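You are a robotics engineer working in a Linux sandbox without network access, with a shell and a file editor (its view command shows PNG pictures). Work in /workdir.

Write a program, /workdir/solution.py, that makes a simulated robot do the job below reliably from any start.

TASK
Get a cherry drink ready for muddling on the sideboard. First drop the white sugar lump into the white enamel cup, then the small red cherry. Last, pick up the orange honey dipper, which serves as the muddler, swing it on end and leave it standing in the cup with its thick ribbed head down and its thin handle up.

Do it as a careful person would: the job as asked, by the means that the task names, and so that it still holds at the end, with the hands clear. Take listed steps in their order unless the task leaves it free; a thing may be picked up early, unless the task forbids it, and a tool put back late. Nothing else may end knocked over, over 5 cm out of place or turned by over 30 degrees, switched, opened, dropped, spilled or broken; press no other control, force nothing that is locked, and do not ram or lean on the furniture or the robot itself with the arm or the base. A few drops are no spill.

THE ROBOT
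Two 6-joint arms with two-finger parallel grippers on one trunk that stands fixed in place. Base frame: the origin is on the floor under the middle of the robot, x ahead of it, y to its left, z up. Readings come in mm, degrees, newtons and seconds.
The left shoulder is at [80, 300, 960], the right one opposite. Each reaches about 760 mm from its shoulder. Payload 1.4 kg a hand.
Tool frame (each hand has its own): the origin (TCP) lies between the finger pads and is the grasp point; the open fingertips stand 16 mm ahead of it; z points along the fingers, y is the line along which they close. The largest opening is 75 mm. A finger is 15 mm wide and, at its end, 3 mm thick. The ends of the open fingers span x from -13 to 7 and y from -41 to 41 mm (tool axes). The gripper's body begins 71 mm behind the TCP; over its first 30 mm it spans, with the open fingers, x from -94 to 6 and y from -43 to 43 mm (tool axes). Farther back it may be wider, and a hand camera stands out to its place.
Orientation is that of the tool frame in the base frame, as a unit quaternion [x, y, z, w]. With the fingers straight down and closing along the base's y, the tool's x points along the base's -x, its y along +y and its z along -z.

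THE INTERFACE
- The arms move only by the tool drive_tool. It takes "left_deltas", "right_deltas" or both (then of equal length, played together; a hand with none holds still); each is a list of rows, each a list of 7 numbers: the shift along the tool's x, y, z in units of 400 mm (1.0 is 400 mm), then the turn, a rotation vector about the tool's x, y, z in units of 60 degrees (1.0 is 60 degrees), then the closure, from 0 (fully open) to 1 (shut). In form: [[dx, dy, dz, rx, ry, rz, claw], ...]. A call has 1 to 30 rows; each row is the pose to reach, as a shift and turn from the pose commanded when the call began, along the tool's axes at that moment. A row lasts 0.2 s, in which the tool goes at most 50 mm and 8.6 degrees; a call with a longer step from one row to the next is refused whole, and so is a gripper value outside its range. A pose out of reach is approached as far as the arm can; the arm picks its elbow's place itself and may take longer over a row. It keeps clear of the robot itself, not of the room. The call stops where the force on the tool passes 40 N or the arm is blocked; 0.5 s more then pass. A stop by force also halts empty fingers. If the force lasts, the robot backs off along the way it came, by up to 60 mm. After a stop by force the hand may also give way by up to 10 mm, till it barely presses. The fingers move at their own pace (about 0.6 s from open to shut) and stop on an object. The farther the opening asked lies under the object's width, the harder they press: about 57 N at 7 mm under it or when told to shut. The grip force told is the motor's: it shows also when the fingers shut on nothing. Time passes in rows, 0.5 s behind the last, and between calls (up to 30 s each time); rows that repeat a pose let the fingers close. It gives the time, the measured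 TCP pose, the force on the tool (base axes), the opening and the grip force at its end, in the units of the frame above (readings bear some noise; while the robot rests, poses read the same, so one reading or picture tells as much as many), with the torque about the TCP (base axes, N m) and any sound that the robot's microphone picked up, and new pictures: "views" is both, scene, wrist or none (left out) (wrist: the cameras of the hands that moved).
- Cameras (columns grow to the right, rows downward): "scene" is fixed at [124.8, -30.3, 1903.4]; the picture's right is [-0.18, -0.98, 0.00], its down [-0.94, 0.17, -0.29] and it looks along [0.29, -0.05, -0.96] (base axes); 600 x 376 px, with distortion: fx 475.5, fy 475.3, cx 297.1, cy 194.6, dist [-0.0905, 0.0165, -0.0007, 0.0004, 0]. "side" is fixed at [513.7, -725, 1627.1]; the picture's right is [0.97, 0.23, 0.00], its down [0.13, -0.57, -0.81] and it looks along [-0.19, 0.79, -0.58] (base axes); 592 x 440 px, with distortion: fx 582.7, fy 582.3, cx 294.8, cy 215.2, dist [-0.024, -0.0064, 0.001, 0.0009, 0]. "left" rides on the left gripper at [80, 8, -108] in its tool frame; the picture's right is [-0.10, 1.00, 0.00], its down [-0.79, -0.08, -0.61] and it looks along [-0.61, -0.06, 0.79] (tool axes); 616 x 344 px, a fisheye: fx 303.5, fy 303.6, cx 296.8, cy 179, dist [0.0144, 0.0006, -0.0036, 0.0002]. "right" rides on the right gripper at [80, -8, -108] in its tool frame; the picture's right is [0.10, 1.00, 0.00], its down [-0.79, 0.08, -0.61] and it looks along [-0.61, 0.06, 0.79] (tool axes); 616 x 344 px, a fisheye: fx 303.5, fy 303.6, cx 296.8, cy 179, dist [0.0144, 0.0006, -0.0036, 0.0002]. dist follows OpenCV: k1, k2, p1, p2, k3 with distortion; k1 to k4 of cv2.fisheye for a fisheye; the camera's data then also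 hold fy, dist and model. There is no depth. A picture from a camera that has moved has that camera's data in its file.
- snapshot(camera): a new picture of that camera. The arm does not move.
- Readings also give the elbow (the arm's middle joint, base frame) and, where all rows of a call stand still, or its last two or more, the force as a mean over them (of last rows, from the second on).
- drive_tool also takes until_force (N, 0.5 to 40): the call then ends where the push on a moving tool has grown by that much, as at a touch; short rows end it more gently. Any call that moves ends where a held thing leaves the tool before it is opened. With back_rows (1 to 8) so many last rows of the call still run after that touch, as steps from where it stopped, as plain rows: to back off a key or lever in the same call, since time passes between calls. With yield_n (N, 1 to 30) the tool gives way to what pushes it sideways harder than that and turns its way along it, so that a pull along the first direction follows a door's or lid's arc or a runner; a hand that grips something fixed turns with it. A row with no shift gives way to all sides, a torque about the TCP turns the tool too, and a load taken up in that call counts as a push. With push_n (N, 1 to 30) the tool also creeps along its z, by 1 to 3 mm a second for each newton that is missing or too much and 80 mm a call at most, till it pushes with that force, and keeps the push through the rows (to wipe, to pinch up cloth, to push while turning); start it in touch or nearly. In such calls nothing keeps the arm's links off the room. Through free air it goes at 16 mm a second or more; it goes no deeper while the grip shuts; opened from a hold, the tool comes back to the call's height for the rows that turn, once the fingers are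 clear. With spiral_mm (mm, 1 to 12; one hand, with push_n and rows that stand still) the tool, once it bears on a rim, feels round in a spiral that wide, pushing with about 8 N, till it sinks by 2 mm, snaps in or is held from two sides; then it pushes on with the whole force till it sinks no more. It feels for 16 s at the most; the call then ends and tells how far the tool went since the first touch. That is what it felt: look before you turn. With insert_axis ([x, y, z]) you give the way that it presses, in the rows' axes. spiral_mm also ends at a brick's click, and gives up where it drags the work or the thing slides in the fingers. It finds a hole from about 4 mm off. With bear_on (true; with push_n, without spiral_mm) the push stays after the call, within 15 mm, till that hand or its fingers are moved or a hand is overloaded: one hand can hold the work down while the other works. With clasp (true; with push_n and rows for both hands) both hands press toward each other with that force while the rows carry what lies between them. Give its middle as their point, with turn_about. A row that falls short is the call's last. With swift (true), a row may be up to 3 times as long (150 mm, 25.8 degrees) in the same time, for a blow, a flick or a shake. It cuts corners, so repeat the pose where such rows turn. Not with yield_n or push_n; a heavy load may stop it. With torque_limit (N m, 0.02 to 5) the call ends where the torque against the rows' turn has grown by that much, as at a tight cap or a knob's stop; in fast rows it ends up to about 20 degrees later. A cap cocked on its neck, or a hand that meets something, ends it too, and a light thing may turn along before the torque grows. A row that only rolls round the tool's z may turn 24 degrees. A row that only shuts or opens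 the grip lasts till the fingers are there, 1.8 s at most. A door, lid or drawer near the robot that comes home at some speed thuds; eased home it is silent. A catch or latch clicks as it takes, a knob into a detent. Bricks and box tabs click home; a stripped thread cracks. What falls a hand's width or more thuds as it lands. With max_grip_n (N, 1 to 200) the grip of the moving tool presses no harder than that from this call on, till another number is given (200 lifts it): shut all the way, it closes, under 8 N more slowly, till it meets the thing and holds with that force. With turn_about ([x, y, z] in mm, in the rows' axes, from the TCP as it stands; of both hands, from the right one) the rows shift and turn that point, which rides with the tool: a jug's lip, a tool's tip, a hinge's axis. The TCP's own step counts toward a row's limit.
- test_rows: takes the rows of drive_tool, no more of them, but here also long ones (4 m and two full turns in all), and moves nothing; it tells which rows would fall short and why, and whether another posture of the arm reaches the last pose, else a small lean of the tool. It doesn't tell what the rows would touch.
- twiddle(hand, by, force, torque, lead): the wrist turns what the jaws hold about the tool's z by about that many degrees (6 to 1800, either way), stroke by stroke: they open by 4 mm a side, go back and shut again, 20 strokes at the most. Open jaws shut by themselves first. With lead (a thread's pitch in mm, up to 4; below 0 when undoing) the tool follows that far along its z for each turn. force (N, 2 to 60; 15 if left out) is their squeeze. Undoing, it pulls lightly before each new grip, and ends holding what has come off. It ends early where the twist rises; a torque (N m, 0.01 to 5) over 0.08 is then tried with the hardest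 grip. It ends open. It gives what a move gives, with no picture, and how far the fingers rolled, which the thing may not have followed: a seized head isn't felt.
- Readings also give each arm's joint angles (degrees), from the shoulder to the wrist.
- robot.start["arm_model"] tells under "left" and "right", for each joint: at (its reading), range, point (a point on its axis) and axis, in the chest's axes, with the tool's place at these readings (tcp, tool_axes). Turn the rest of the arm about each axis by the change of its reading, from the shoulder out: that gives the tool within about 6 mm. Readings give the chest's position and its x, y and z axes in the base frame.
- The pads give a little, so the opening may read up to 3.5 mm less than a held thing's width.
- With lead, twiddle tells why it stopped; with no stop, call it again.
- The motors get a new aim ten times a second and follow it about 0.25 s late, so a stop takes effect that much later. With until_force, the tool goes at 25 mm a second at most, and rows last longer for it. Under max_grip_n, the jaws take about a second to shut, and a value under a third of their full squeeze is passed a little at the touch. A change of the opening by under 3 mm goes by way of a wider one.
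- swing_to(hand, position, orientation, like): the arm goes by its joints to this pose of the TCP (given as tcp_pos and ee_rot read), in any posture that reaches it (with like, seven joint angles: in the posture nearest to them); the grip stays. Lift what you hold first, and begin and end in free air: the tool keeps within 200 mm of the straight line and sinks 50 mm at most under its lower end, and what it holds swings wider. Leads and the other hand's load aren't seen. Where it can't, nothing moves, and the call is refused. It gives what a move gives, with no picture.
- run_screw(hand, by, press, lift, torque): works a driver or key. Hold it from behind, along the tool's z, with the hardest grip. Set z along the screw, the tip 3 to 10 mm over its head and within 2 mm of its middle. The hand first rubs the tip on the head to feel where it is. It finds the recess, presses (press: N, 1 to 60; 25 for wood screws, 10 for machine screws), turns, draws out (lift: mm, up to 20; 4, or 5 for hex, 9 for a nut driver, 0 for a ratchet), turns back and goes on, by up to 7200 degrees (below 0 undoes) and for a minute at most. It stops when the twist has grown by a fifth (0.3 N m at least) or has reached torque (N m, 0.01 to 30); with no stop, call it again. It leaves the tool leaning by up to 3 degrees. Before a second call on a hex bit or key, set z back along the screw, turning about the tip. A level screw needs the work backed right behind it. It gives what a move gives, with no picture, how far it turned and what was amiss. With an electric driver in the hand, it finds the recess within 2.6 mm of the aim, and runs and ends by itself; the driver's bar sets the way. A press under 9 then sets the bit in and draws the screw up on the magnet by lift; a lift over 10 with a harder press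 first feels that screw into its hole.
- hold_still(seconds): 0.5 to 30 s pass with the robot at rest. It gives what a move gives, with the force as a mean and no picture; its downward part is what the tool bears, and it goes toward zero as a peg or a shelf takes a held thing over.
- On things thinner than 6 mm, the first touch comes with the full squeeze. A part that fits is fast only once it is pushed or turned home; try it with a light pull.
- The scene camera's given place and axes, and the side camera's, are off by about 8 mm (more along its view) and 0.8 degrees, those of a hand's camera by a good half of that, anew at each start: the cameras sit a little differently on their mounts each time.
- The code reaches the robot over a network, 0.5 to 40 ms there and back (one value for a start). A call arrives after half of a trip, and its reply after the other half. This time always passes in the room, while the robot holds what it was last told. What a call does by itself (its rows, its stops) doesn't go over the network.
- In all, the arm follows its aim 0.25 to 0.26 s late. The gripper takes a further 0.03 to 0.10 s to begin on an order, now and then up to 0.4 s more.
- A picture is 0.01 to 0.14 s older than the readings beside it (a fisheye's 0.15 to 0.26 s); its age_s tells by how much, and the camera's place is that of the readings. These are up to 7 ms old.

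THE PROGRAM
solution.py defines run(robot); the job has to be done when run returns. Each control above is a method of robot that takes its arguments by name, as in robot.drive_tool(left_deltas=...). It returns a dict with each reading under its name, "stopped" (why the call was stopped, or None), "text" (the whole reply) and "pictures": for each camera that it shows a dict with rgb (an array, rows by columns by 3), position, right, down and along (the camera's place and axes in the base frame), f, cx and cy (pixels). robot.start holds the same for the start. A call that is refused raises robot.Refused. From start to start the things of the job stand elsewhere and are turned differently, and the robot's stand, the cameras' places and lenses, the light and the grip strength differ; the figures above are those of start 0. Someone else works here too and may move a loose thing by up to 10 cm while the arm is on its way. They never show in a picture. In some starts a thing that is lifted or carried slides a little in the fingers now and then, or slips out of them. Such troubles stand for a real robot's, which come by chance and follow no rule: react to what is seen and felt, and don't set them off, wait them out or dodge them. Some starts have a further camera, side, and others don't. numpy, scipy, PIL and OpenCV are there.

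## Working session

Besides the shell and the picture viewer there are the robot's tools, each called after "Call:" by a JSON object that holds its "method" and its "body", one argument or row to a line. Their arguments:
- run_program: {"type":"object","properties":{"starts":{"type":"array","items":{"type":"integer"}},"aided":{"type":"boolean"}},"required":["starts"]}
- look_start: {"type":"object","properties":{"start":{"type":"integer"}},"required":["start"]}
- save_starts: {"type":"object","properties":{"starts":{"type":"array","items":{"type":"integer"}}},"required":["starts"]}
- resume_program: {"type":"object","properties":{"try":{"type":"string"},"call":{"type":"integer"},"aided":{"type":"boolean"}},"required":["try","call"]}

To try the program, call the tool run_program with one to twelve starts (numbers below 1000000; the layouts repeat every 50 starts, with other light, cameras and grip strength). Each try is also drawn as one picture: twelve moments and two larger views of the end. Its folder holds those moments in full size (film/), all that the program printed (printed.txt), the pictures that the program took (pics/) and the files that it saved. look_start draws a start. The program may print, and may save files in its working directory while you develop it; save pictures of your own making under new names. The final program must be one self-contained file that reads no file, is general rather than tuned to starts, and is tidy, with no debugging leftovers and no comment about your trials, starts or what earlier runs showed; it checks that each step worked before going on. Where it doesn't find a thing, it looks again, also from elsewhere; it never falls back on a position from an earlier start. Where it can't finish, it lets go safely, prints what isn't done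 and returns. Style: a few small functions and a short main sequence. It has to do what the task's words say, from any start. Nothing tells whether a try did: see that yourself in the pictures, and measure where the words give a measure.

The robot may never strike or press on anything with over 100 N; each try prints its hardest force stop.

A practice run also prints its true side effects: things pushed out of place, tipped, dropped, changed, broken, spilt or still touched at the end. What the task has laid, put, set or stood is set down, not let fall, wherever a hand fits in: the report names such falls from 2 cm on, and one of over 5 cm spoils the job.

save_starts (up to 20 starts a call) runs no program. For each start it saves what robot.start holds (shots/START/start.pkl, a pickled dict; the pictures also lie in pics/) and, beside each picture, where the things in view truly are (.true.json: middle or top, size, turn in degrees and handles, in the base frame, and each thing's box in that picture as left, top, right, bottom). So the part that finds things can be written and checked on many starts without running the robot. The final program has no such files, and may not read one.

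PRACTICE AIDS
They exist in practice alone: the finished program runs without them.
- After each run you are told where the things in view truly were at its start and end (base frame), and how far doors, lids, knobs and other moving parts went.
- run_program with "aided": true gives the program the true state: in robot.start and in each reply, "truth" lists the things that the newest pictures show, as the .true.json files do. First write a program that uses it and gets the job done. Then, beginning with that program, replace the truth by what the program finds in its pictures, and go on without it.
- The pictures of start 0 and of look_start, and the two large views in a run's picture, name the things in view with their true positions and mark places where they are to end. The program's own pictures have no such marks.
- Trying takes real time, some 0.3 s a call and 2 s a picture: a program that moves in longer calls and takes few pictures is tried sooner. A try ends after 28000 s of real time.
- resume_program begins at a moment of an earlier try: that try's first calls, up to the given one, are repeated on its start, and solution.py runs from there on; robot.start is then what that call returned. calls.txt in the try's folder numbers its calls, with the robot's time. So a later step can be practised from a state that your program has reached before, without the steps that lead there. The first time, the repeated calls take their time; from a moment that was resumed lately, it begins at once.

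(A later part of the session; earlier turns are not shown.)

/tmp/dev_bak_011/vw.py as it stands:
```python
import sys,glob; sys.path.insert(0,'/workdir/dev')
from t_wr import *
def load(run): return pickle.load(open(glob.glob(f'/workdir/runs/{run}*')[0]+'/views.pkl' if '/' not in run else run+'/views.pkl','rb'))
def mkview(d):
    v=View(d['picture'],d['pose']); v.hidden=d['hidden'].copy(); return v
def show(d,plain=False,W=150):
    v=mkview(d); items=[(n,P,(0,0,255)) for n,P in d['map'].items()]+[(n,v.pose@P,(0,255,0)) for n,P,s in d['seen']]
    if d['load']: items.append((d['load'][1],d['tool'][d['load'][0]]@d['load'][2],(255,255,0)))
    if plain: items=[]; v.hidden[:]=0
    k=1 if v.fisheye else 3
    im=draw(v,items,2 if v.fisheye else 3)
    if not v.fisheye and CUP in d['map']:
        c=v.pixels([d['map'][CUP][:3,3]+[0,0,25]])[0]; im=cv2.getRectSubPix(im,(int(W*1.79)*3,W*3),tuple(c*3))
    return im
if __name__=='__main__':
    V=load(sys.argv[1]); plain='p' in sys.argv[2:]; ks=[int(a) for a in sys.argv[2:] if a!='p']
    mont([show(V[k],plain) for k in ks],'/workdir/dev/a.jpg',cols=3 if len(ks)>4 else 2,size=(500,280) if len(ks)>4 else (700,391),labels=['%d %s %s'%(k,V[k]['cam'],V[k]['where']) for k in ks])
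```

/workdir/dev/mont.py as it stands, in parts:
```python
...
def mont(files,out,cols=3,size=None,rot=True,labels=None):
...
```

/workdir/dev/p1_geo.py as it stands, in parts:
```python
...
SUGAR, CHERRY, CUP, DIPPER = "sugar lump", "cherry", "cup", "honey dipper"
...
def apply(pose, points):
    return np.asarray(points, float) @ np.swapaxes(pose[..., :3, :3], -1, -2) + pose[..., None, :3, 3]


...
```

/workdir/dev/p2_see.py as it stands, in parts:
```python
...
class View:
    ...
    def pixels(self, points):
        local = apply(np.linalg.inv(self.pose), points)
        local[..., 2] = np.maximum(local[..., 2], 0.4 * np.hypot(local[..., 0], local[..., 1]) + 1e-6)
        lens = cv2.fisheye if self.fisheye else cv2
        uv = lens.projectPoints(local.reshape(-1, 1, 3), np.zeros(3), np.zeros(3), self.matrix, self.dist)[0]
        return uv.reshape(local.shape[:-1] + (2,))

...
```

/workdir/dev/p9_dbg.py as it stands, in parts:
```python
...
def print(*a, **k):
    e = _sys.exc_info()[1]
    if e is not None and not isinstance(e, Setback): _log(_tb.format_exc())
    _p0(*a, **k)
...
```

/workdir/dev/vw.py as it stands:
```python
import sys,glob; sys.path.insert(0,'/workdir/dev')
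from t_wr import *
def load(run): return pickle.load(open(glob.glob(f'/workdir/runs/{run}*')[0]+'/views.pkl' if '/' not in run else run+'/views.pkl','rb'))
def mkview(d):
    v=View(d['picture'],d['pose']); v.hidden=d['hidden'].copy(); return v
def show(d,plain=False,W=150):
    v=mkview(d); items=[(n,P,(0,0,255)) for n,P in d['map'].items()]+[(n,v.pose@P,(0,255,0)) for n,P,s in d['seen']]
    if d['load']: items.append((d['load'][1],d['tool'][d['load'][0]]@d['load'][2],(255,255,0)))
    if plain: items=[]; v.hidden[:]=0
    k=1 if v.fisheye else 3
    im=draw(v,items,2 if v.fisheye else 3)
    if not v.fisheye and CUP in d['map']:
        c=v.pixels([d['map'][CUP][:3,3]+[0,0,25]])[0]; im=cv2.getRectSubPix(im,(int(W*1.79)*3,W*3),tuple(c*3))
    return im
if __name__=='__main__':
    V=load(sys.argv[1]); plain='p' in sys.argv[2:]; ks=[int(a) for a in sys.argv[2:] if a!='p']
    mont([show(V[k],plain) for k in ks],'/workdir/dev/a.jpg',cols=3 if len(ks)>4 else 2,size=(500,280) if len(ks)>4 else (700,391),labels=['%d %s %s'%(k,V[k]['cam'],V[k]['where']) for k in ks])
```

```bash
cd /workdir && sed -n 90,135p runs/013_start5/log.txt | cut -c1-200; echo ....; sed -n 178,215p runs/013_start5/log.txt | cut -c1-250
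```

```text
PLAN honey dipper left relay 61 cost 8.1 tilt 24 bank 0 (-29 35 62 60 8 18)
PLAN honey dipper left relay 61 cost 8.1 tilt 24 bank 0 (-29 35 62 60 8 18)
#128 t136 travel<pick_up l n10 at (457 81 1002) err (-1.8 4.0 0.8 0.0 0.3 0.3) lead (-0 -2 -1) el49 low 94.8 F (2 -0 -1) w 32.9 0.0  
#129 view36 scene look<pick_up T:
#131 view37 left look<pick_up T: side(-1.0 0.3) | Scup e0.1 s1.00 | Lhon e4.0 s0.88 | Lcup e0.7 s0.97
#132 t140 reach<pick_up l n3 at (466 71 959) err (-0.5 -0.6 2.1 -0.0 -0.2 -0.2) lead (0 -0 -3) el56 low 51.7 F (-7 5 -2) w 31.6 3.6  
#134 view38 left look<pick_up T:hon(524 -51 906 0 890) | Lcup e0.7 s0.82
#135 t142 reach<pick_up l n2 at (470 68 931) err (0.4 1.1 2.0 -0.0 0.0 -0.2) lead (-1 -2 -5) el60 low 23.6 F (-7 4 -2) w 29.2 0.1  
#137 view39 left look<pick_up T: | Lcup e0.3 s0.82
#138 t145 reach<pick_up l n1 at (471 65 917) err (-0.7 0.5 0.4 -0.1 0.0 0.2) lead (-1 -2 -6) el62 low 10.0 F (4 -2 2) w 29.2 0.1  
#140 view40 left look<pick_up T: | Lcup e1.2 s0.62
#141 t147 reach<pick_up l n1 at (472 63 910) err (-0.6 -0.3 1.7 -0.1 0.2 0.2) lead (-0 -2 -6) el63 low 3.3 F (-2 1 0) w 27.7 0.1  
#142 t148 set_opening<pick_up l n1 at (472 63 908) err (-0.2 -0.4 -2.7 0.2 0.2 -0.0) lead (0 -2 -4) el63 low 0.7 F (-3 1 0) w 0.2 0.0 {'max_grip_n': 40} 
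SETBACK the fingers missed the honey dipper
#143 t149 set_opening<recover l n1 at (472 62 908) err (0.5 -0.5 0.2 -0.1 -0.1 -0.2) lead (-0 -1 -4) el63 low 0.8 F (1 1 0) w 15.0 0.0  
#144 t151 rise<recover l n5 at (473 63 1005) err (0.5 1.0 -1.2 -0.1 -0.3 0.0) lead (-0 -2 -3) el37 low 97.8 F (-8 4 -5) w 15.0 0.0  
PLAN honey dipper left relay 0 cost 8.1 tilt 32 bank 0 (-30 42 53 55 11 18)
PLAN honey dipper left relay 0 cost 8.1 tilt 32 bank 0 (-30 42 53 55 11 18)
#146 t155 travel<pick_up l n3 at (495 38 996) err (0.3 1.3 -4.6 0.6 0.8 0.4) lead (-1 -3 2) el41 low 89.3 F (-5 3 -3) w 59.8 0.0  
#147 view41 scene look<pick_up T:
#149 view42 left look<pick_up T: side(-1.0 0.2) | Scup e0.0 s1.00 | Lcup e0.5 s1.00
#150 t158 reach<pick_up l n3 at (502 29 964) err (-0.1 1.6 7.5 -0.1 -0.6 -0.1) lead (-1 -4 -6) el48 low 57.5 F (6 -3 4) w 59.8 0.0  
#151 t158 reach<pick_up l n1 at (503 27 957) err (0.1 -1.0 -1.8 -0.2 0.1 -0.4) lead (-1 -3 -4) el49 low 49.8 F (-5 3 -2) w 59.8 0.0  
#153 view43 left look<pick_up T: | Lcup e0.4 s0.66 | Lhon e35.4 s0.78 NEW(538 -62)
SETBACK the honey dipper is not where it was
#154 t161 rise<recover l n3 at (505 26 1003) err (2.1 -0.9 -2.8 -0.1 -0.1 0.1) lead (-3 -3 -2) el32 low 96.2 F (-12 7 -6) w 59.8 0.1  
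#156 t165 travel<park<search l n12 at (298 239 1076) err (-0.1 -1.7 0.0 0.0 0.9 -0.2) lead (0 1 -1) el105 low 171.1 F (2 -2 3) w 74.7 0.1  
#157 view44 scene look<search T:
#159 view45 left look<search T:
#161 view46 right look<search T: side(-1.0 0.2) | Scup e0.1 s1.00 | Shon e2.2 s0.98 | Lcup e3.9 s0.86 | Lhon e0.6 s0.97 | Rhon e0.9 s0.80 | Rcup e1.4 s0.83
PLAN honey dipper right direct 61 cost 0.8 tilt -12 bank -15 (41 44 51 70 12 -91)
#163 t173 travel<bring_in<pick_up r n12 at (516 -42 1024) err (-5.6 -2.1 2.0 0.1 0.3 0.4) lead (3 3 -3) el29 low 116.8 F (-10 -6 -6) w 75.3 0.2  
#165 view47 right look<bring_in<pick_up T: | Rcup e8.2 s0.97
#167 t177 travel<bring_in<pick_up r n8 at (523 -62 1021) err (-1.3 0.9 -1.5 -0.5 0.1 -0.4) lead (1 -0 -2) el25 low 105.1 F (-2 -0 -1) w 75.3 0.1  
#169 view48 right look<bring_in<pick_up T: | Rhon e3.9 s0.89 | Rcup e1.7 s0.90
#171 t182 travel<bring_in<pick_up r n14 at (506 -19 1024) err (1.0 -1.1 2.4 0.4 0.1 0.3) lead (-0 1 -5) el23 low 110.9 F (2 -0 1) w 75.3 0.0  
#173 view49 right look<bring_in<pick_up T: | Rhon e2.0 s0.74 | Rcup e0.5 s1.00
FRONT 382.0
PLAN honey dipper right direct 61 cost 0.9 tilt -12 bank -15 (41 45 49 71 12 -90)
#175 t191 travel<pick_up r n26 at (475 -27 1006) err (1.2 0.2 -5.0 -0.4 0.3 -0.4) lead (-2 -0 1) el33 low 95.1 F (3 1 0) w 28.8 0.0  
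#176 view50 scene look<pick_up T:
#178 view51 right look<pick_up T: side(-1.0 0.2) | Scup e0.4 s1.00 | Shon e2.3 s1.00 | Rhon e5.4 s0.81 | Rcup e2.5 s1.00
#179 t194 reach<pick_up r n3 at (486 -20 965) err (-2.0 1.7 4.4 -0.0 -0.5 0.2) lead (0 -2 -3) el43 low 53.9 F (-0 -0 2) w 28.8 0.1  
#181 view52 right look<pick_up T: | Rhon e4.2 s0.82 | Rcup e1.7 s0.97
#182 t196 reach<pick_up r n2 at (498 -23 938) err (2.1 -2.5 5.4 0.1 -0.4 -0.4) lead (-2 1 -9) el46 low 26.9 F (0 1 2) w 28.8 0.1  
#183 t197 reach<pick_up r n1 at (495 -22 932) err (-0.5 -0.5 -0.9 0.2 0.1 0.1) lead (-2 1 -8) el47 low 21.7 F (-1 0 1) w 28.8 0.1  
....
#243 view71 left look<check_cup<sight_cup T: | HELD was ang 16.0 grip(-5 0 3) foot(-71 -115 999) | HELD fit ang 7.0 grip(-4 0 6) foot(-80 -120 1003) side(-1.0 0.2) | Scup e0.8 s1.00 | Lcup e0.2 s0.95
#245 t269 travel<stand_in r n9 at (629 54 1079) err (0.1 -1.9 6.1 0.1 -0.2 0.2) lead (1 1 -6) el42 low 99.7 F (-5 -5 -1) w 9.2 35.5  
#246 t270 reach<stand_in r n1 at (629 55 1060) err (0.4 -0.5 0.5 0.2 -0.3 0.1) lead (1 1 -7) el46 low 81.0 F (6 3 3) w 9.2 35.5  
#248 view72 right look<check_cup<stand_in T:hon(640 40 1028 99 976)
#250 view73 left look<check_cup<stand_in T: | HELD was ang 7.0 grip(-4 0 6) foot(1 -0 975) | HELD fit ang 9.0 grip(-4 0 4) foot(2 -0 975) | Lcup e2.6 s0.72
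#251 t274 reach<stand_in r n2 at (632 59 1040) err (1.4 3.4 -19.8 -0.8 1.4 -0.4) lead (-0 -3 14) el48 low 65.7 F (2 2 -1) w 9.2 35.0  
   SHORT ["right joints allow a turn about the tool's z of: [110.0, -120.0]"] (38 46 47 8 27 5) (38 44 48 8 27 4) [36.4, 45.6, 0.0, 61.5, -3.7, 116.2, 4.7]
#252 t275 reach<stand_in r n1 at (631 55 1059) err (0.2 -0.7 2.8 0.2 -0.1 -0.1) lead (-1 -2 11) el48 low 84.8 F (3 2 -0) w 9.2 35.5  
#253 t276 reach<stand_in r n4 at (638 51 1043) err (-1.7 -2.9 22.1 1.1 -1.1 -0.1) lead (1 1 -10) el52 low 65.8 F (-1 0 4) w 9.2 35.0  
   SHORT ["right joints allow a turn about the tool's z of: [110.0, -120.0]"] (37 45 52 2 26 4) (37 47 52 1 26 4) [35.2, 44.3, 0.0, 65.8, -9.9, 114.9, 4.3]
#254 t277 reach<stand_in r n2 at (640 54 1039) err (0.4 1.1 13.4 0.9 -2.1 -0.0) lead (0 -0 -24) el53 low 58.7 F (2 1 4) w 9.2 35.7  
#255 t278 reach<stand_in r n2 at (642 53 1037) err (2.3 -0.9 12.8 1.1 -2.0 0.1) lead (-3 0 -37) el53 low 56.7 F (-4 -2 3) w 9.2 34.9  
#256 t280 reach<stand_in r n1 at (642 55 1037) err (2.0 1.5 9.3 0.9 -1.3 -0.1) lead (-5 -2 -46) el52 low 56.5 F (-9 -7 2) w 9.2 35.1  
#257 t281 relax<reach<stand_in r n2 at (643 54 1038) err (-1.0 -0.1 -30.8 -2.3 3.6 0.2) lead (-2 0 -16) el52 low 57.6 F (2 2 1) w 9.2 35.2  
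   SHORT ["right joints allow a turn about the tool's z of: [110.0, -120.0]"] (37 46 51 -1 26 4) (37 45 51 -3 26 3) [35.2, 45.7, 0.0, 65.8, -13.1, 114.8, 3.8]
SETBACK the right hand is held up
#259 t284 rise<recover r n3 at (642 53 1058) err (-1.4 -0.4 -21.4 -1.8 2.3 -0.1) lead (0 1 6) el44 low 83.9 F (-3 -2 -3) w 9.2 35.6  
   SHORT ["right joints allow a turn about the tool's z of: [110.0, -120.0]"] (37 46 44 9 26 4) (37 46 43 8 26 4) [35.2, 45.9, 0.0, 58.5, -3.0, 114.8, 3.9]
#260 t285 reach<rise<recover r n2 at (643 55 1069) err (0.3 1.1 -10.6 -0.7 1.1 0.1) lead (-0 0 17) el44 low 91.3 F (-3 -2 -3) w 9.2 35.6  
#262 t289 travel<sight_cup<stand_in r n8 at (589 -41 1078) err (0.0 2.9 6.2 0.5 -1.0 -0.0) lead (1 -2 7) el23 low 100.2 F (-1 -1 -0) w 9.2 35.0  
#263 view74 scene look<check_cup<sight_cup T:sug(645 34 903 90 894) cup(638 44 925 0 890) che(620 46 904 122 886) hon(580 -59 1047 67 994)
#265 view75 right look<check_cup<sight_cup T:
#267 view76 left look<check_cup<sight_cup T: | HELD was ang 9.0 grip(-4 0 4) foot(-76 -118 1002) | HELD fit ang 9.0 grip(-4 0 4) foot(-76 -118 1002) side(-1.0 0.2) | Scup e4.3 s1.00 | Lcup e2.0 s0.82
#269 t294 travel<stand_in r n8 at (632 51 1074) err (0.6 -3.3 6.2 -0.4 -0.2 0.3) lead (-0 2 -6) el46 low 99.8 F (4 2 2) w 9.2 35.6  
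#270 t295 reach<stand_in r n1 at (632 54 1062) err (0.6 -0.7 2.5 0.1 -0.5 0.1) lead (-1 2 -8) el48 low 87.0 F (5 2 3) w 9.2 35.4  
#272 view77 right look<check_cup<stand_in T:hon(641 39 1029 97 977)
#274 view78 left look<check_cup<stand_in T: | HELD was ang 9.0 grip(-4 0 4) foot(1 -1 977) | HELD fit ang 9.0 grip(-4 0 4) foot(1 -1 977) | Lcup e3.0 s0.69
#275 t299 reach<stand_in r n5 at (636 54 1023) err (-3.5 1.9 2.4 0.3 -0.1 -0.2) lead (2 0 -9) el53 low 48.6 F (-0 -0 2) w 9.2 35.8  
#276 t300 reach<stand_in r n1 at (638 53 1016) err (-1.0 0.3 -5.0 -0.1 0.6 -0.2) lead (3 -0 -4) el53 low 42.2 F (-3 -2 1) w 9.2 35.4  
#277 t301 reach<stand_in r n1 at (640 53 1017) err (0.2 0.6 -3.3 -0.2 0.3 0.5) lead (3 -1 -0) el53 low 42.6 F (-4 -2 1) w 9.2 36.0  
#278 t302 reach<stand_in r n1 at (640 54 1018) err (0.4 0.8 -1.3 -0.0 0.1 0.2) lead (3 -2 1) el52 low 44.0 F (-8 -5 -1) w 9.2 36.0  
#279 t303 lower<stand_in r n7 at (640 53 994) err (0.6 0.7 15.5 1.0 -1.1 0.1) lead (2 -2 -14) el57 low 17.1 F (-1 -1 2) w 9.2 35.3  
#280 t304 relax<lower<stand_in r n1 at (640 54 995) err (0.7 -0.9 -9.7 -0.5 0.5 -0.2) lead (1 -1 -5) el58 low 17.5 F (-4 -2 0) w 9.2 35.8  
#281 t306 set_opening<let_go<stand_in r n1 at (639 55 995) err (-0.3 1.0 0.2 0.1 0.0 0.1) lead (2 -2 -5) el58 low 17.6 F (-3 -2 -1) w 50.8 0.1  
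#282 t308 stand_in r n7 at (601 45 1026) err (5.9 -1.1 -10.1 -0.5 0.2 -0.3) lead (-4 -1 5) el68 low 49.4 F (5 3 -1) w 50.8 0.1  
#283 t310 rise<recover r n6 at (599 44 1123) err (-2.9 -1.3 -3.7 -0.5 0.4 0.1) lead (-2 0 9) el49 low 147.5 F (-2 -3 -4) w 50.8 0.1  
#285 t314 travel<park<search r n16 at (293 -225 1087) err (1.0 -1.4 7.8 -0.0 -1.0 -0.5) lead (-3 1 -2) el104 low 182.3 F (1 1 2) w 75.0 0.1  
#286 view79 scene look<search<is_in_cup T:sug(650 34 903 90 894) cup(644 42 925 0 890) che(626 44 904 122 886) hon(658 48 961 85 908)
```

```bash
cd /workdir && ls runs/013_start5 runs/013_start5/film | head -40; python3 - <<'E'
import sys; sys.path.insert(0,'/workdir/dev')
from vw import *
ims=[]
for s in (0,1,2,5,6,7,8,9):
    V=load('013_start%d'%s)
    t=V[-1]['truth']
    if s==5: print(t[DIPPER])
    print(s,[ (k,t[DIPPER][k]) for k in ('tilt','foot_top_z')])
    for d in V[-2:]:
        v=mkview(d); c=v.pixels([np.array(t[CUP]['centre'])+[0,0,25]])[0]
        im=cv2.getRectSubPix(d['picture']['rgb'],(90,90),tuple(c))[::-1,::-1,::-1]
        ims.append(cv2.resize(im,(180,180),interpolation=cv2.INTER_CUBIC))
cv2.imwrite('dev/a.jpg',np.vstack([np.hstack(ims[0::2]),np.hstack(ims[1::2])]))
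E
```

```text
runs/013_start5:
calls.txt
film
film.png
log.txt
pics
printed.txt
solution.py
views.pkl

runs/013_start5/film:
00_0s.png
01_25s.png
02_43s.png
03_72s.png
04_93s.png
05_111s.png
06_136s.png
07_155s.png
08_185s.png
09_235s.png
10_277s.png
11_320s.png
0 [('tilt', 90), ('foot_top_z', [906.0, 1006.0])]
1 [('tilt', 72), ('foot_top_z', [906.0, 1011.0])]
2 [('tilt', 90), ('foot_top_z', [906.0, 1006.0])]
{'name': 'honey dipper', 'centre': [658.0, 48.0, 961.0], 'size': [100.0, 28.0, 33.0], 'yaw': 62.0, 'tilt': 85, 'foot_top_z': [908.0, 1014.0]}
5 [('tilt', 85), ('foot_top_z', [908.0, 1014.0])]
6 [('tilt', 97), ('foot_top_z', [910.0, 1017.0])]
7 [('tilt', 82), ('foot_top_z', [908.0, 1012.0])]
8 [('tilt', 90), ('foot_top_z', [906.0, 1006.0])]
9 [('tilt', 90), ('foot_top_z', [906.0, 1006.0])]
```

View /workdir/dev/a.jpg

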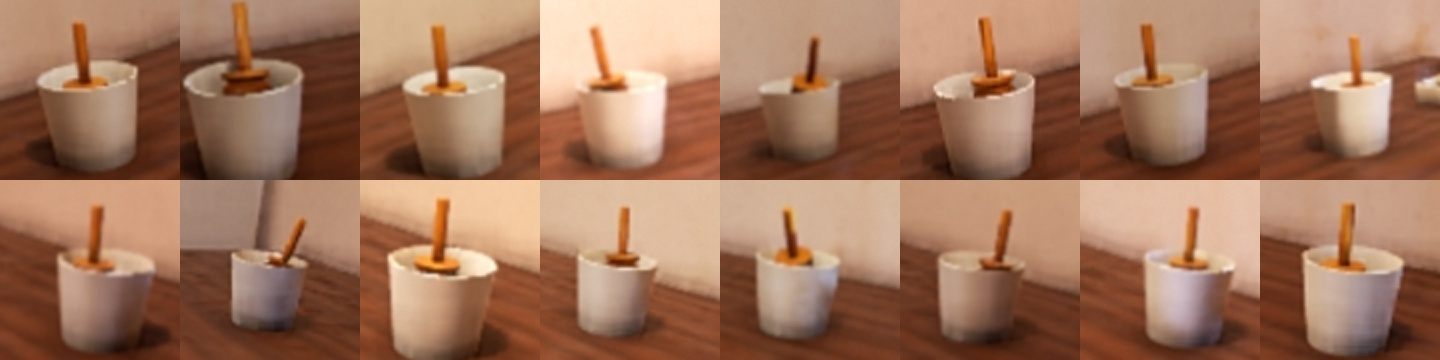

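```bash
cd /workdir && python3 - <<'E'
import sys; sys.path.insert(0,'/workdir/dev')
from vw import *
for s in (0,1,2,5,6,7,8,9):
    V=load('013_start%d'%s)
    for k,d in enumerate(V):
        if d['where'].endswith('check_cup<stand_in') and d['cam']==d['load'][0]:
            t=d['truth']; P=d['tool'][d['load'][0]]@d['load'][2]
            mid=apply(P,[[0,0,24]])[0]; cup=d['map'][CUP][:3,3]
            print(s,k,d['cam'],'dip err',np.round(mid-t[DIPPER]['centre']),'cup err',np.round(cup-t[CUP]['centre'])[:2],'rel',np.round((mid-cup-np.array(t[DIPPER]['centre'])+t[CUP]['centre']))[:2],'tilt',t[DIPPER]['tilt'],t[DIPPER]['foot_top_z'],[ (n[:3],round(x,2)) for n,_,x in d['seen']],[ (n[:3],round(x,2)) for n,_,x in V[k+1]['seen']], 'toolz',np.round(d['tool'][d['cam']][:3,2],2))
E
python3 dev/vw.py 013_start5 37 38 40 72 73 77
```

```text
0 64 right dip err [ 15. -11.  -8.] cup err [ 8. -6.] rel [ 7. -6.] tilt 92 [971.0, 1074.0] [] [('cup', np.float64(0.92))] toolz [ 0.95 -0.2  -0.24]
0 66 right dip err [ 18. -13.  -9.] cup err [ 8. -6.] rel [10. -8.] tilt 89 [984.0, 1085.0] [] [('cup', np.float64(0.88))] toolz [ 0.92 -0.19 -0.35]
1 93 left dip err [13. 16. -6.] cup err [ 8. 15.] rel [5. 0.] tilt 89 [975.0, 1077.0] [] [('cup', np.float64(0.89))] toolz [ 0.97 -0.17 -0.18]
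2 61 right dip err [-3.  2.  2.] cup err [-5.  1.] rel [2. 1.] tilt 95 [977.0, 1080.0] [] [('cup', np.float64(0.84))] toolz [ 0.98  0.01 -0.19]
5 72 right dip err [-5. 16. -2.] cup err [-1.  9.] rel [-4.  7.] tilt 99 [976.0, 1080.0] [] [('cup', np.float64(0.72))] toolz [ 0.99  0.05 -0.12]
5 77 right dip err [-5. 15. -2.] cup err [-3. 11.] rel [-2.  4.] tilt 97 [977.0, 1081.0] [] [('cup', np.float64(0.69))] toolz [ 0.97  0.19 -0.15]
6 89 left dip err [ 4. 15.  3.] cup err [ 1. 13.] rel [3. 2.] tilt 90 [976.0, 1077.0] [] [('cup', np.float64(0.63))] toolz [ 0.82 -0.56 -0.13]
6 105 left dip err [ 2. 13.  2.] cup err [ 1. 13.] rel [ 1. -1.] tilt 91 [970.0, 1072.0] [] [('cup', np.float64(0.73))] toolz [ 0.89 -0.43 -0.17]
7 56 left dip err [ 3. 14.  0.] cup err [-7.  8.] rel [10.  6.] tilt 90 [974.0, 1075.0] [] [('cup', np.float64(0.66))] toolz [ 0.91 -0.02 -0.41]
7 61 left dip err [-1. 14. -0.] cup err [-8.  9.] rel [7. 5.] tilt 89 [974.0, 1076.0] [] [('cup', np.float64(0.63))] toolz [ 0.91 -0.02 -0.41]
8 58 left dip err [24. -5. -9.] cup err [19. -6.] rel [5. 1.] tilt 93 [980.0, 1083.0] [] [('cup', np.float64(0.7))] toolz [ 0.97 -0.08 -0.22]
9 88 right dip err [ 2. -5.  3.] cup err [-0. -3.] rel [ 2. -2.] tilt 91 [974.0, 1076.0] [] [('cup', np.float64(0.88))] toolz [ 0.78 -0.51 -0.37]
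```

View /workdir/dev/a.jpg

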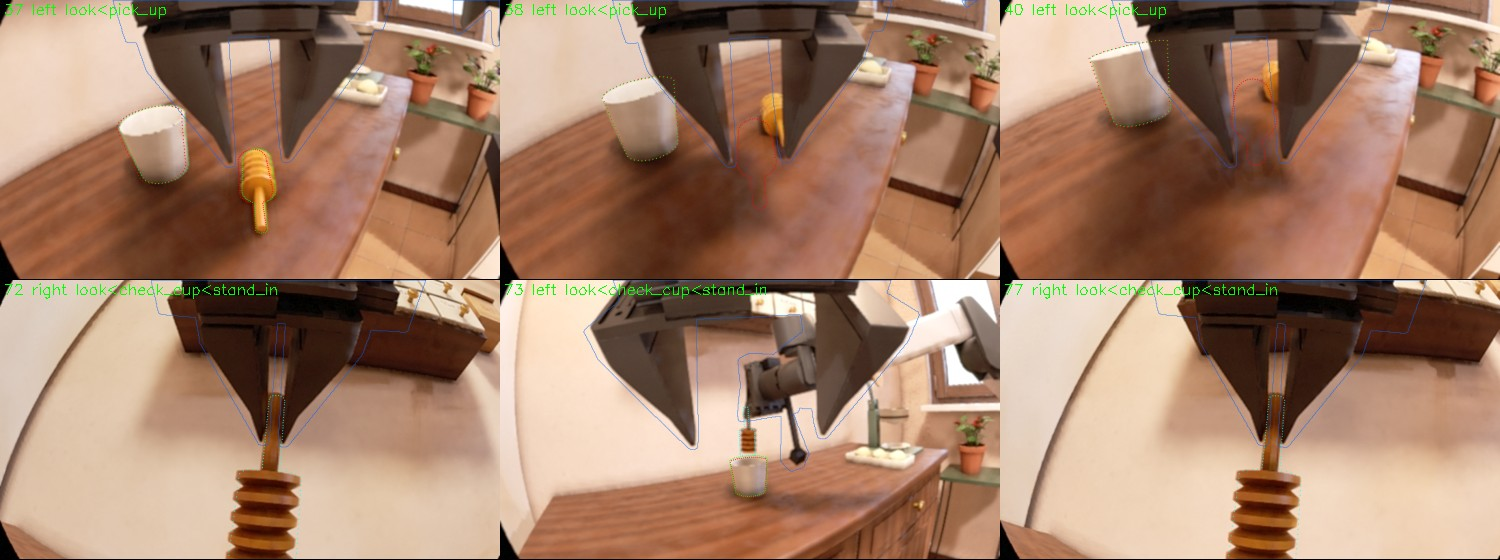

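```bash
cd /workdir && sed -n 25,34p runs/013_start7/log.txt | cut -c1-170; python3 - <<'E'
import sys; sys.path.insert(0,'/workdir/dev')
from vw import *
L=[('013_start7',11),('013_start7',12),('013_start9',40),('013_start9',41),('013_start9',70),('013_start9',71),('013_start9',76),('013_start9',77),('013_start9',79)]
C={r:load(r) for r,_ in L}
mont([show(C[r][k]) for r,k in L],'/workdir/dev/a.jpg',cols=3,size=(500,280),labels=['%s %d'%x for x in L])
E
grep -n 'T:.*hon' runs/013_start9/log.txt | cut -c1-200
```

```text
#41 view9 left look<bring_in<pick_up T: | Lhon e0.6 s0.80 | Lcup e0.3 s0.98 | Lsug e0.4 s0.88 | Lche e1.3 s0.81
FRONT 346.0
PLAN sugar lump left direct 0 cost 1.9 tilt 28 bank 0 (-12 40 53 80 -27 -75)
#43 t49 travel<pick_up l n10 at (507 216 1005) err (-1.0 -3.9 0.2 0.0 -0.2 -0.7) lead (1 4 5) el39 low 95.3 F (6 -3 3) w 52.1 0.1  
#44 view10 scene look<pick_up T:
#46 view11 left look<pick_up T: | Scup e0.3 s0.97
#47 t52 reach<pick_up l n3 at (513 232 966) err (0.1 2.3 9.4 -0.2 -1.6 0.8) lead (1 1 -4) el41 low 58.6 F (-1 0 1) w 52.1 0.1  
#48 t52 reach<pick_up l n1 at (514 231 957) err (1.2 1.5 -1.9 0.3 0.2 0.0) lead (0 -0 -2) el40 low 50.0 F (-12 3 -5) w 52.1 0.0  
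#50 view12 left look<pick_up T:
SETBACK the sugar lump is not where it was
4:#6 view0 left calibrate<get_ready T:sug(449 235 896 0 890) cup(581 -116 925 0 890) che(573 86 900 14 886) hon(719 -88 906 0 890)
17:#27 view6 right look<search T: | Sche e-1.0 s0.70 NEW(575 91) | Scup e-1.0 s1.00 NEW(581 -108) | Shon e-1.0 s1.00 NEW(699 -71) | Ssug e-1.0 s1.00 NEW(452 241) | Lche e18.5 s0.95 | Lcup e4.9 s0.97 |
21:#33 view7 left look<bring_in<pick_up T: | Lche e8.5 s0.62 | Lcup e3.2 s1.00 | Lhon e1.0 s0.85
23:#37 view8 left look<bring_in<pick_up T: | Lche e3.5 s1.00 | Lcup e1.5 s0.90 | Lhon e3.3 s0.74
25:#41 view9 left look<bring_in<pick_up T: | Lche e0.5 s0.72 | Lsug e5.2 s0.84 | Lcup e1.4 s0.99 | Lhon e4.3 s0.80
30:#46 view11 left look<pick_up T: side(-1.0 0.3) | Scup e0.2 s1.00 | Sche e0.7 s0.60 | Shon e2.3 s0.98 | Lsug e2.2 s1.00 | Lche e0.5 s0.85
45:#67 view17 right look<check_cup<sight_cup T: side(-1.0 0.3) | Scup e0.3 s0.98 | Shon e1.6 s0.98 | Lcup e3.8 s0.90 | Lhon e0.8 s0.79 | Rcup e2.2 s0.97
49:#74 view19 right look<check_cup<drop_in T: | Lcup e2.7 s0.62 | Lhon e1.6 s0.80 | Rcup e0.9 s0.85 | Rche e3.3 s0.80
60:#88 view22 right look<search<is_in_cup T: side(-1.0 0.3) | Scup e0.3 s1.00 | Sche e0.9 s0.65 | Shon e1.1 s1.00 | Lche e7.5 s0.85 | Lcup e0.8 s0.98 | Lhon e1.7 s0.84 | Rcup e0.7 s0.99
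66:#96 view24 right look<bring_in<pick_up T: | Rcup e2.9 s0.98 | Rhon e2.2 s0.87
68:#100 view25 right look<bring_in<pick_up T: | Rcup e1.8 s1.00 | Rche e1.1 s0.74 | Rhon e2.5 s0.67
74:#106 view27 right look<pick_up T: side(-1.0 0.3) | Scup e0.2 s1.00 | Shon e0.9 s0.98 | Rche e1.2 s0.67 | Rhon e2.8 s0.67
78:#111 view28 right look<pick_up T: | Rche e3.9 s0.77 | Rhon e2.7 s0.82
80:#114 view29 right look<pick_up T: | Rche e1.9 s0.73 | Rhon e0.9 s0.81
83:#118 view30 right look<pick_up T: | Rhon e2.7 s0.75
90:#128 view33 left look<check_cup<sight_cup T: | Shon e1.0 s0.98 | Rcup e1.6 s1.00 | Lcup e0.4 s0.96 | Lhon e3.0 s0.64
94:#135 view35 left look<check_cup<drop_in T: | Rcup e1.6 s0.98 | Lcup e0.5 s0.95 | Lhon e1.2 s0.80
101:#145 view38 right look<search<is_in_cup T: side(0.9 0.4) | Scup e0.2 s1.00 | Shon e0.7 s1.00 | Lcup e0.3 s1.00 | Lhon e2.0 s0.88 | Rcup e1.2 s0.99
115:#161 view44 right look<search T: side(0.9 0.4) | Scup e0.1 s1.00 | Shon e0.6 s0.98 | Lcup e0.3 s0.98 | Lhon e2.0 s0.84 | Rcup e0.7 s0.97
120:#166 view46 right look<pick_up T: | Shon e2.8 s1.00
138:#187 view50 scene look<set_down T:sug(586 -122 900 0 894) cup(596 -124 925 0 890) che(611 -117 904 39 888) hon(434 -16 996 10 975)
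150:#202 view53 scene look<search T:hon(444 34 906 0 890)
152:#206 view55 right look<search T: | Shon e10.7 s0.98 side(0.9 0.4) | Scup e0.2 s1.00 | Lhon e1.5 s1.00 | Lcup e0.4 s0.96 | Rhon e4.4 s0.77 | Rcup e4.8 s0.94
157:#211 view57 left look<pick_up T: | Shon e1.1 s1.03 side(0.9 0.4) | Scup e0.2 s1.00 | Lhon e2.0 s0.83 | Lcup e0.9 s0.97
159:#214 view58 left look<pick_up T: | Lhon e0.1 s0.90 | Lcup e0.9 s0.96
161:#217 view59 left look<pick_up T: | Lhon e0.7 s0.82 | Lcup e1.0 s0.55
163:#220 view60 left look<pick_up T: | Lhon e0.7 s0.73
168:#226 view61 scene look<set_down T:hon(468 27 1032 85 979)
178:#239 view64 scene look<search T:hon(444 -40 940 90 890)
180:#243 view66 right look<search T: | Shon e11.8 s1.00 side(0.9 0.4) | Scup e0.5 s1.00 | Lhon e5.5 s0.95 | Lcup e1.6 s0.95 | Rhon e4.0 s0.87 | Rcup e0.8 s0.97
185:#248 view68 right look<pick_up T: | Shon e2.0 s1.00 side(0.9 0.4) | Scup e0.6 s1.00
188:#252 view69 right look<pick_up T: | Rhon e2.3 s0.86 | Rcup e2.4 s0.72
190:#255 view70 right look<pick_up T: | Rhon e1.7 s0.63 | Rcup e2.4 s0.54
192:#258 view71 right look<pick_up T: | Rhon e8.8 s0.58 | Rcup e3.1 s0.54
200:#266 view73 left look<pick_up T: | Shon e2.8 s1.00 side(0.9 0.4) | Scup e0.9 s1.00 | Lhon e1.9 s0.80 | Lcup e0.8 s0.97
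208:#274 view75 right look<pick_up T: | Shon e1.8 s1.00 side(0.9 0.4) | Scup e0.8 s1.00
211:#278 view76 right look<pick_up T: | Rhon e2.0 s0.89 | Rcup e3.0 s0.56
213:#281 view77 right look<pick_up T: | Rhon e10.0 s0.65 NEW(419 -65) | Rcup e2.1 s0.40
220:#287 view79 right look<pick_up T: | Shon e37.9 s1.00 side(0.9 0.4) | Scup e0.8 s1.00
226:#292 view81 right look<pick_up T: | Shon e4.0 s1.00 side(0.9 0.4) | Scup e0.7 s1.00
229:#296 view82 right look<pick_up T: | Rhon e3.5 s0.85 | Rcup e5.6 s0.96
231:#299 view83 right look<pick_up T: | Rhon e0.7 s0.66 | Rcup e1.2 s0.61
233:#302 view84 right look<pick_up T: | Rhon e0.9 s0.68 | Rcup e2.9 s0.44
238:#308 view85 scene look<check_cup<sight_cup T:hon(507 -87 1051 91 1001)
245:#319 view88 right look<check_cup<stand_in T:hon(598 -124 1025 91 974)
255:#331 view90 scene look<search<is_in_cup T:cup(595 -125 925 0 890) che(613 -120 904 19 889) hon(585 -121 956 90 906)
```

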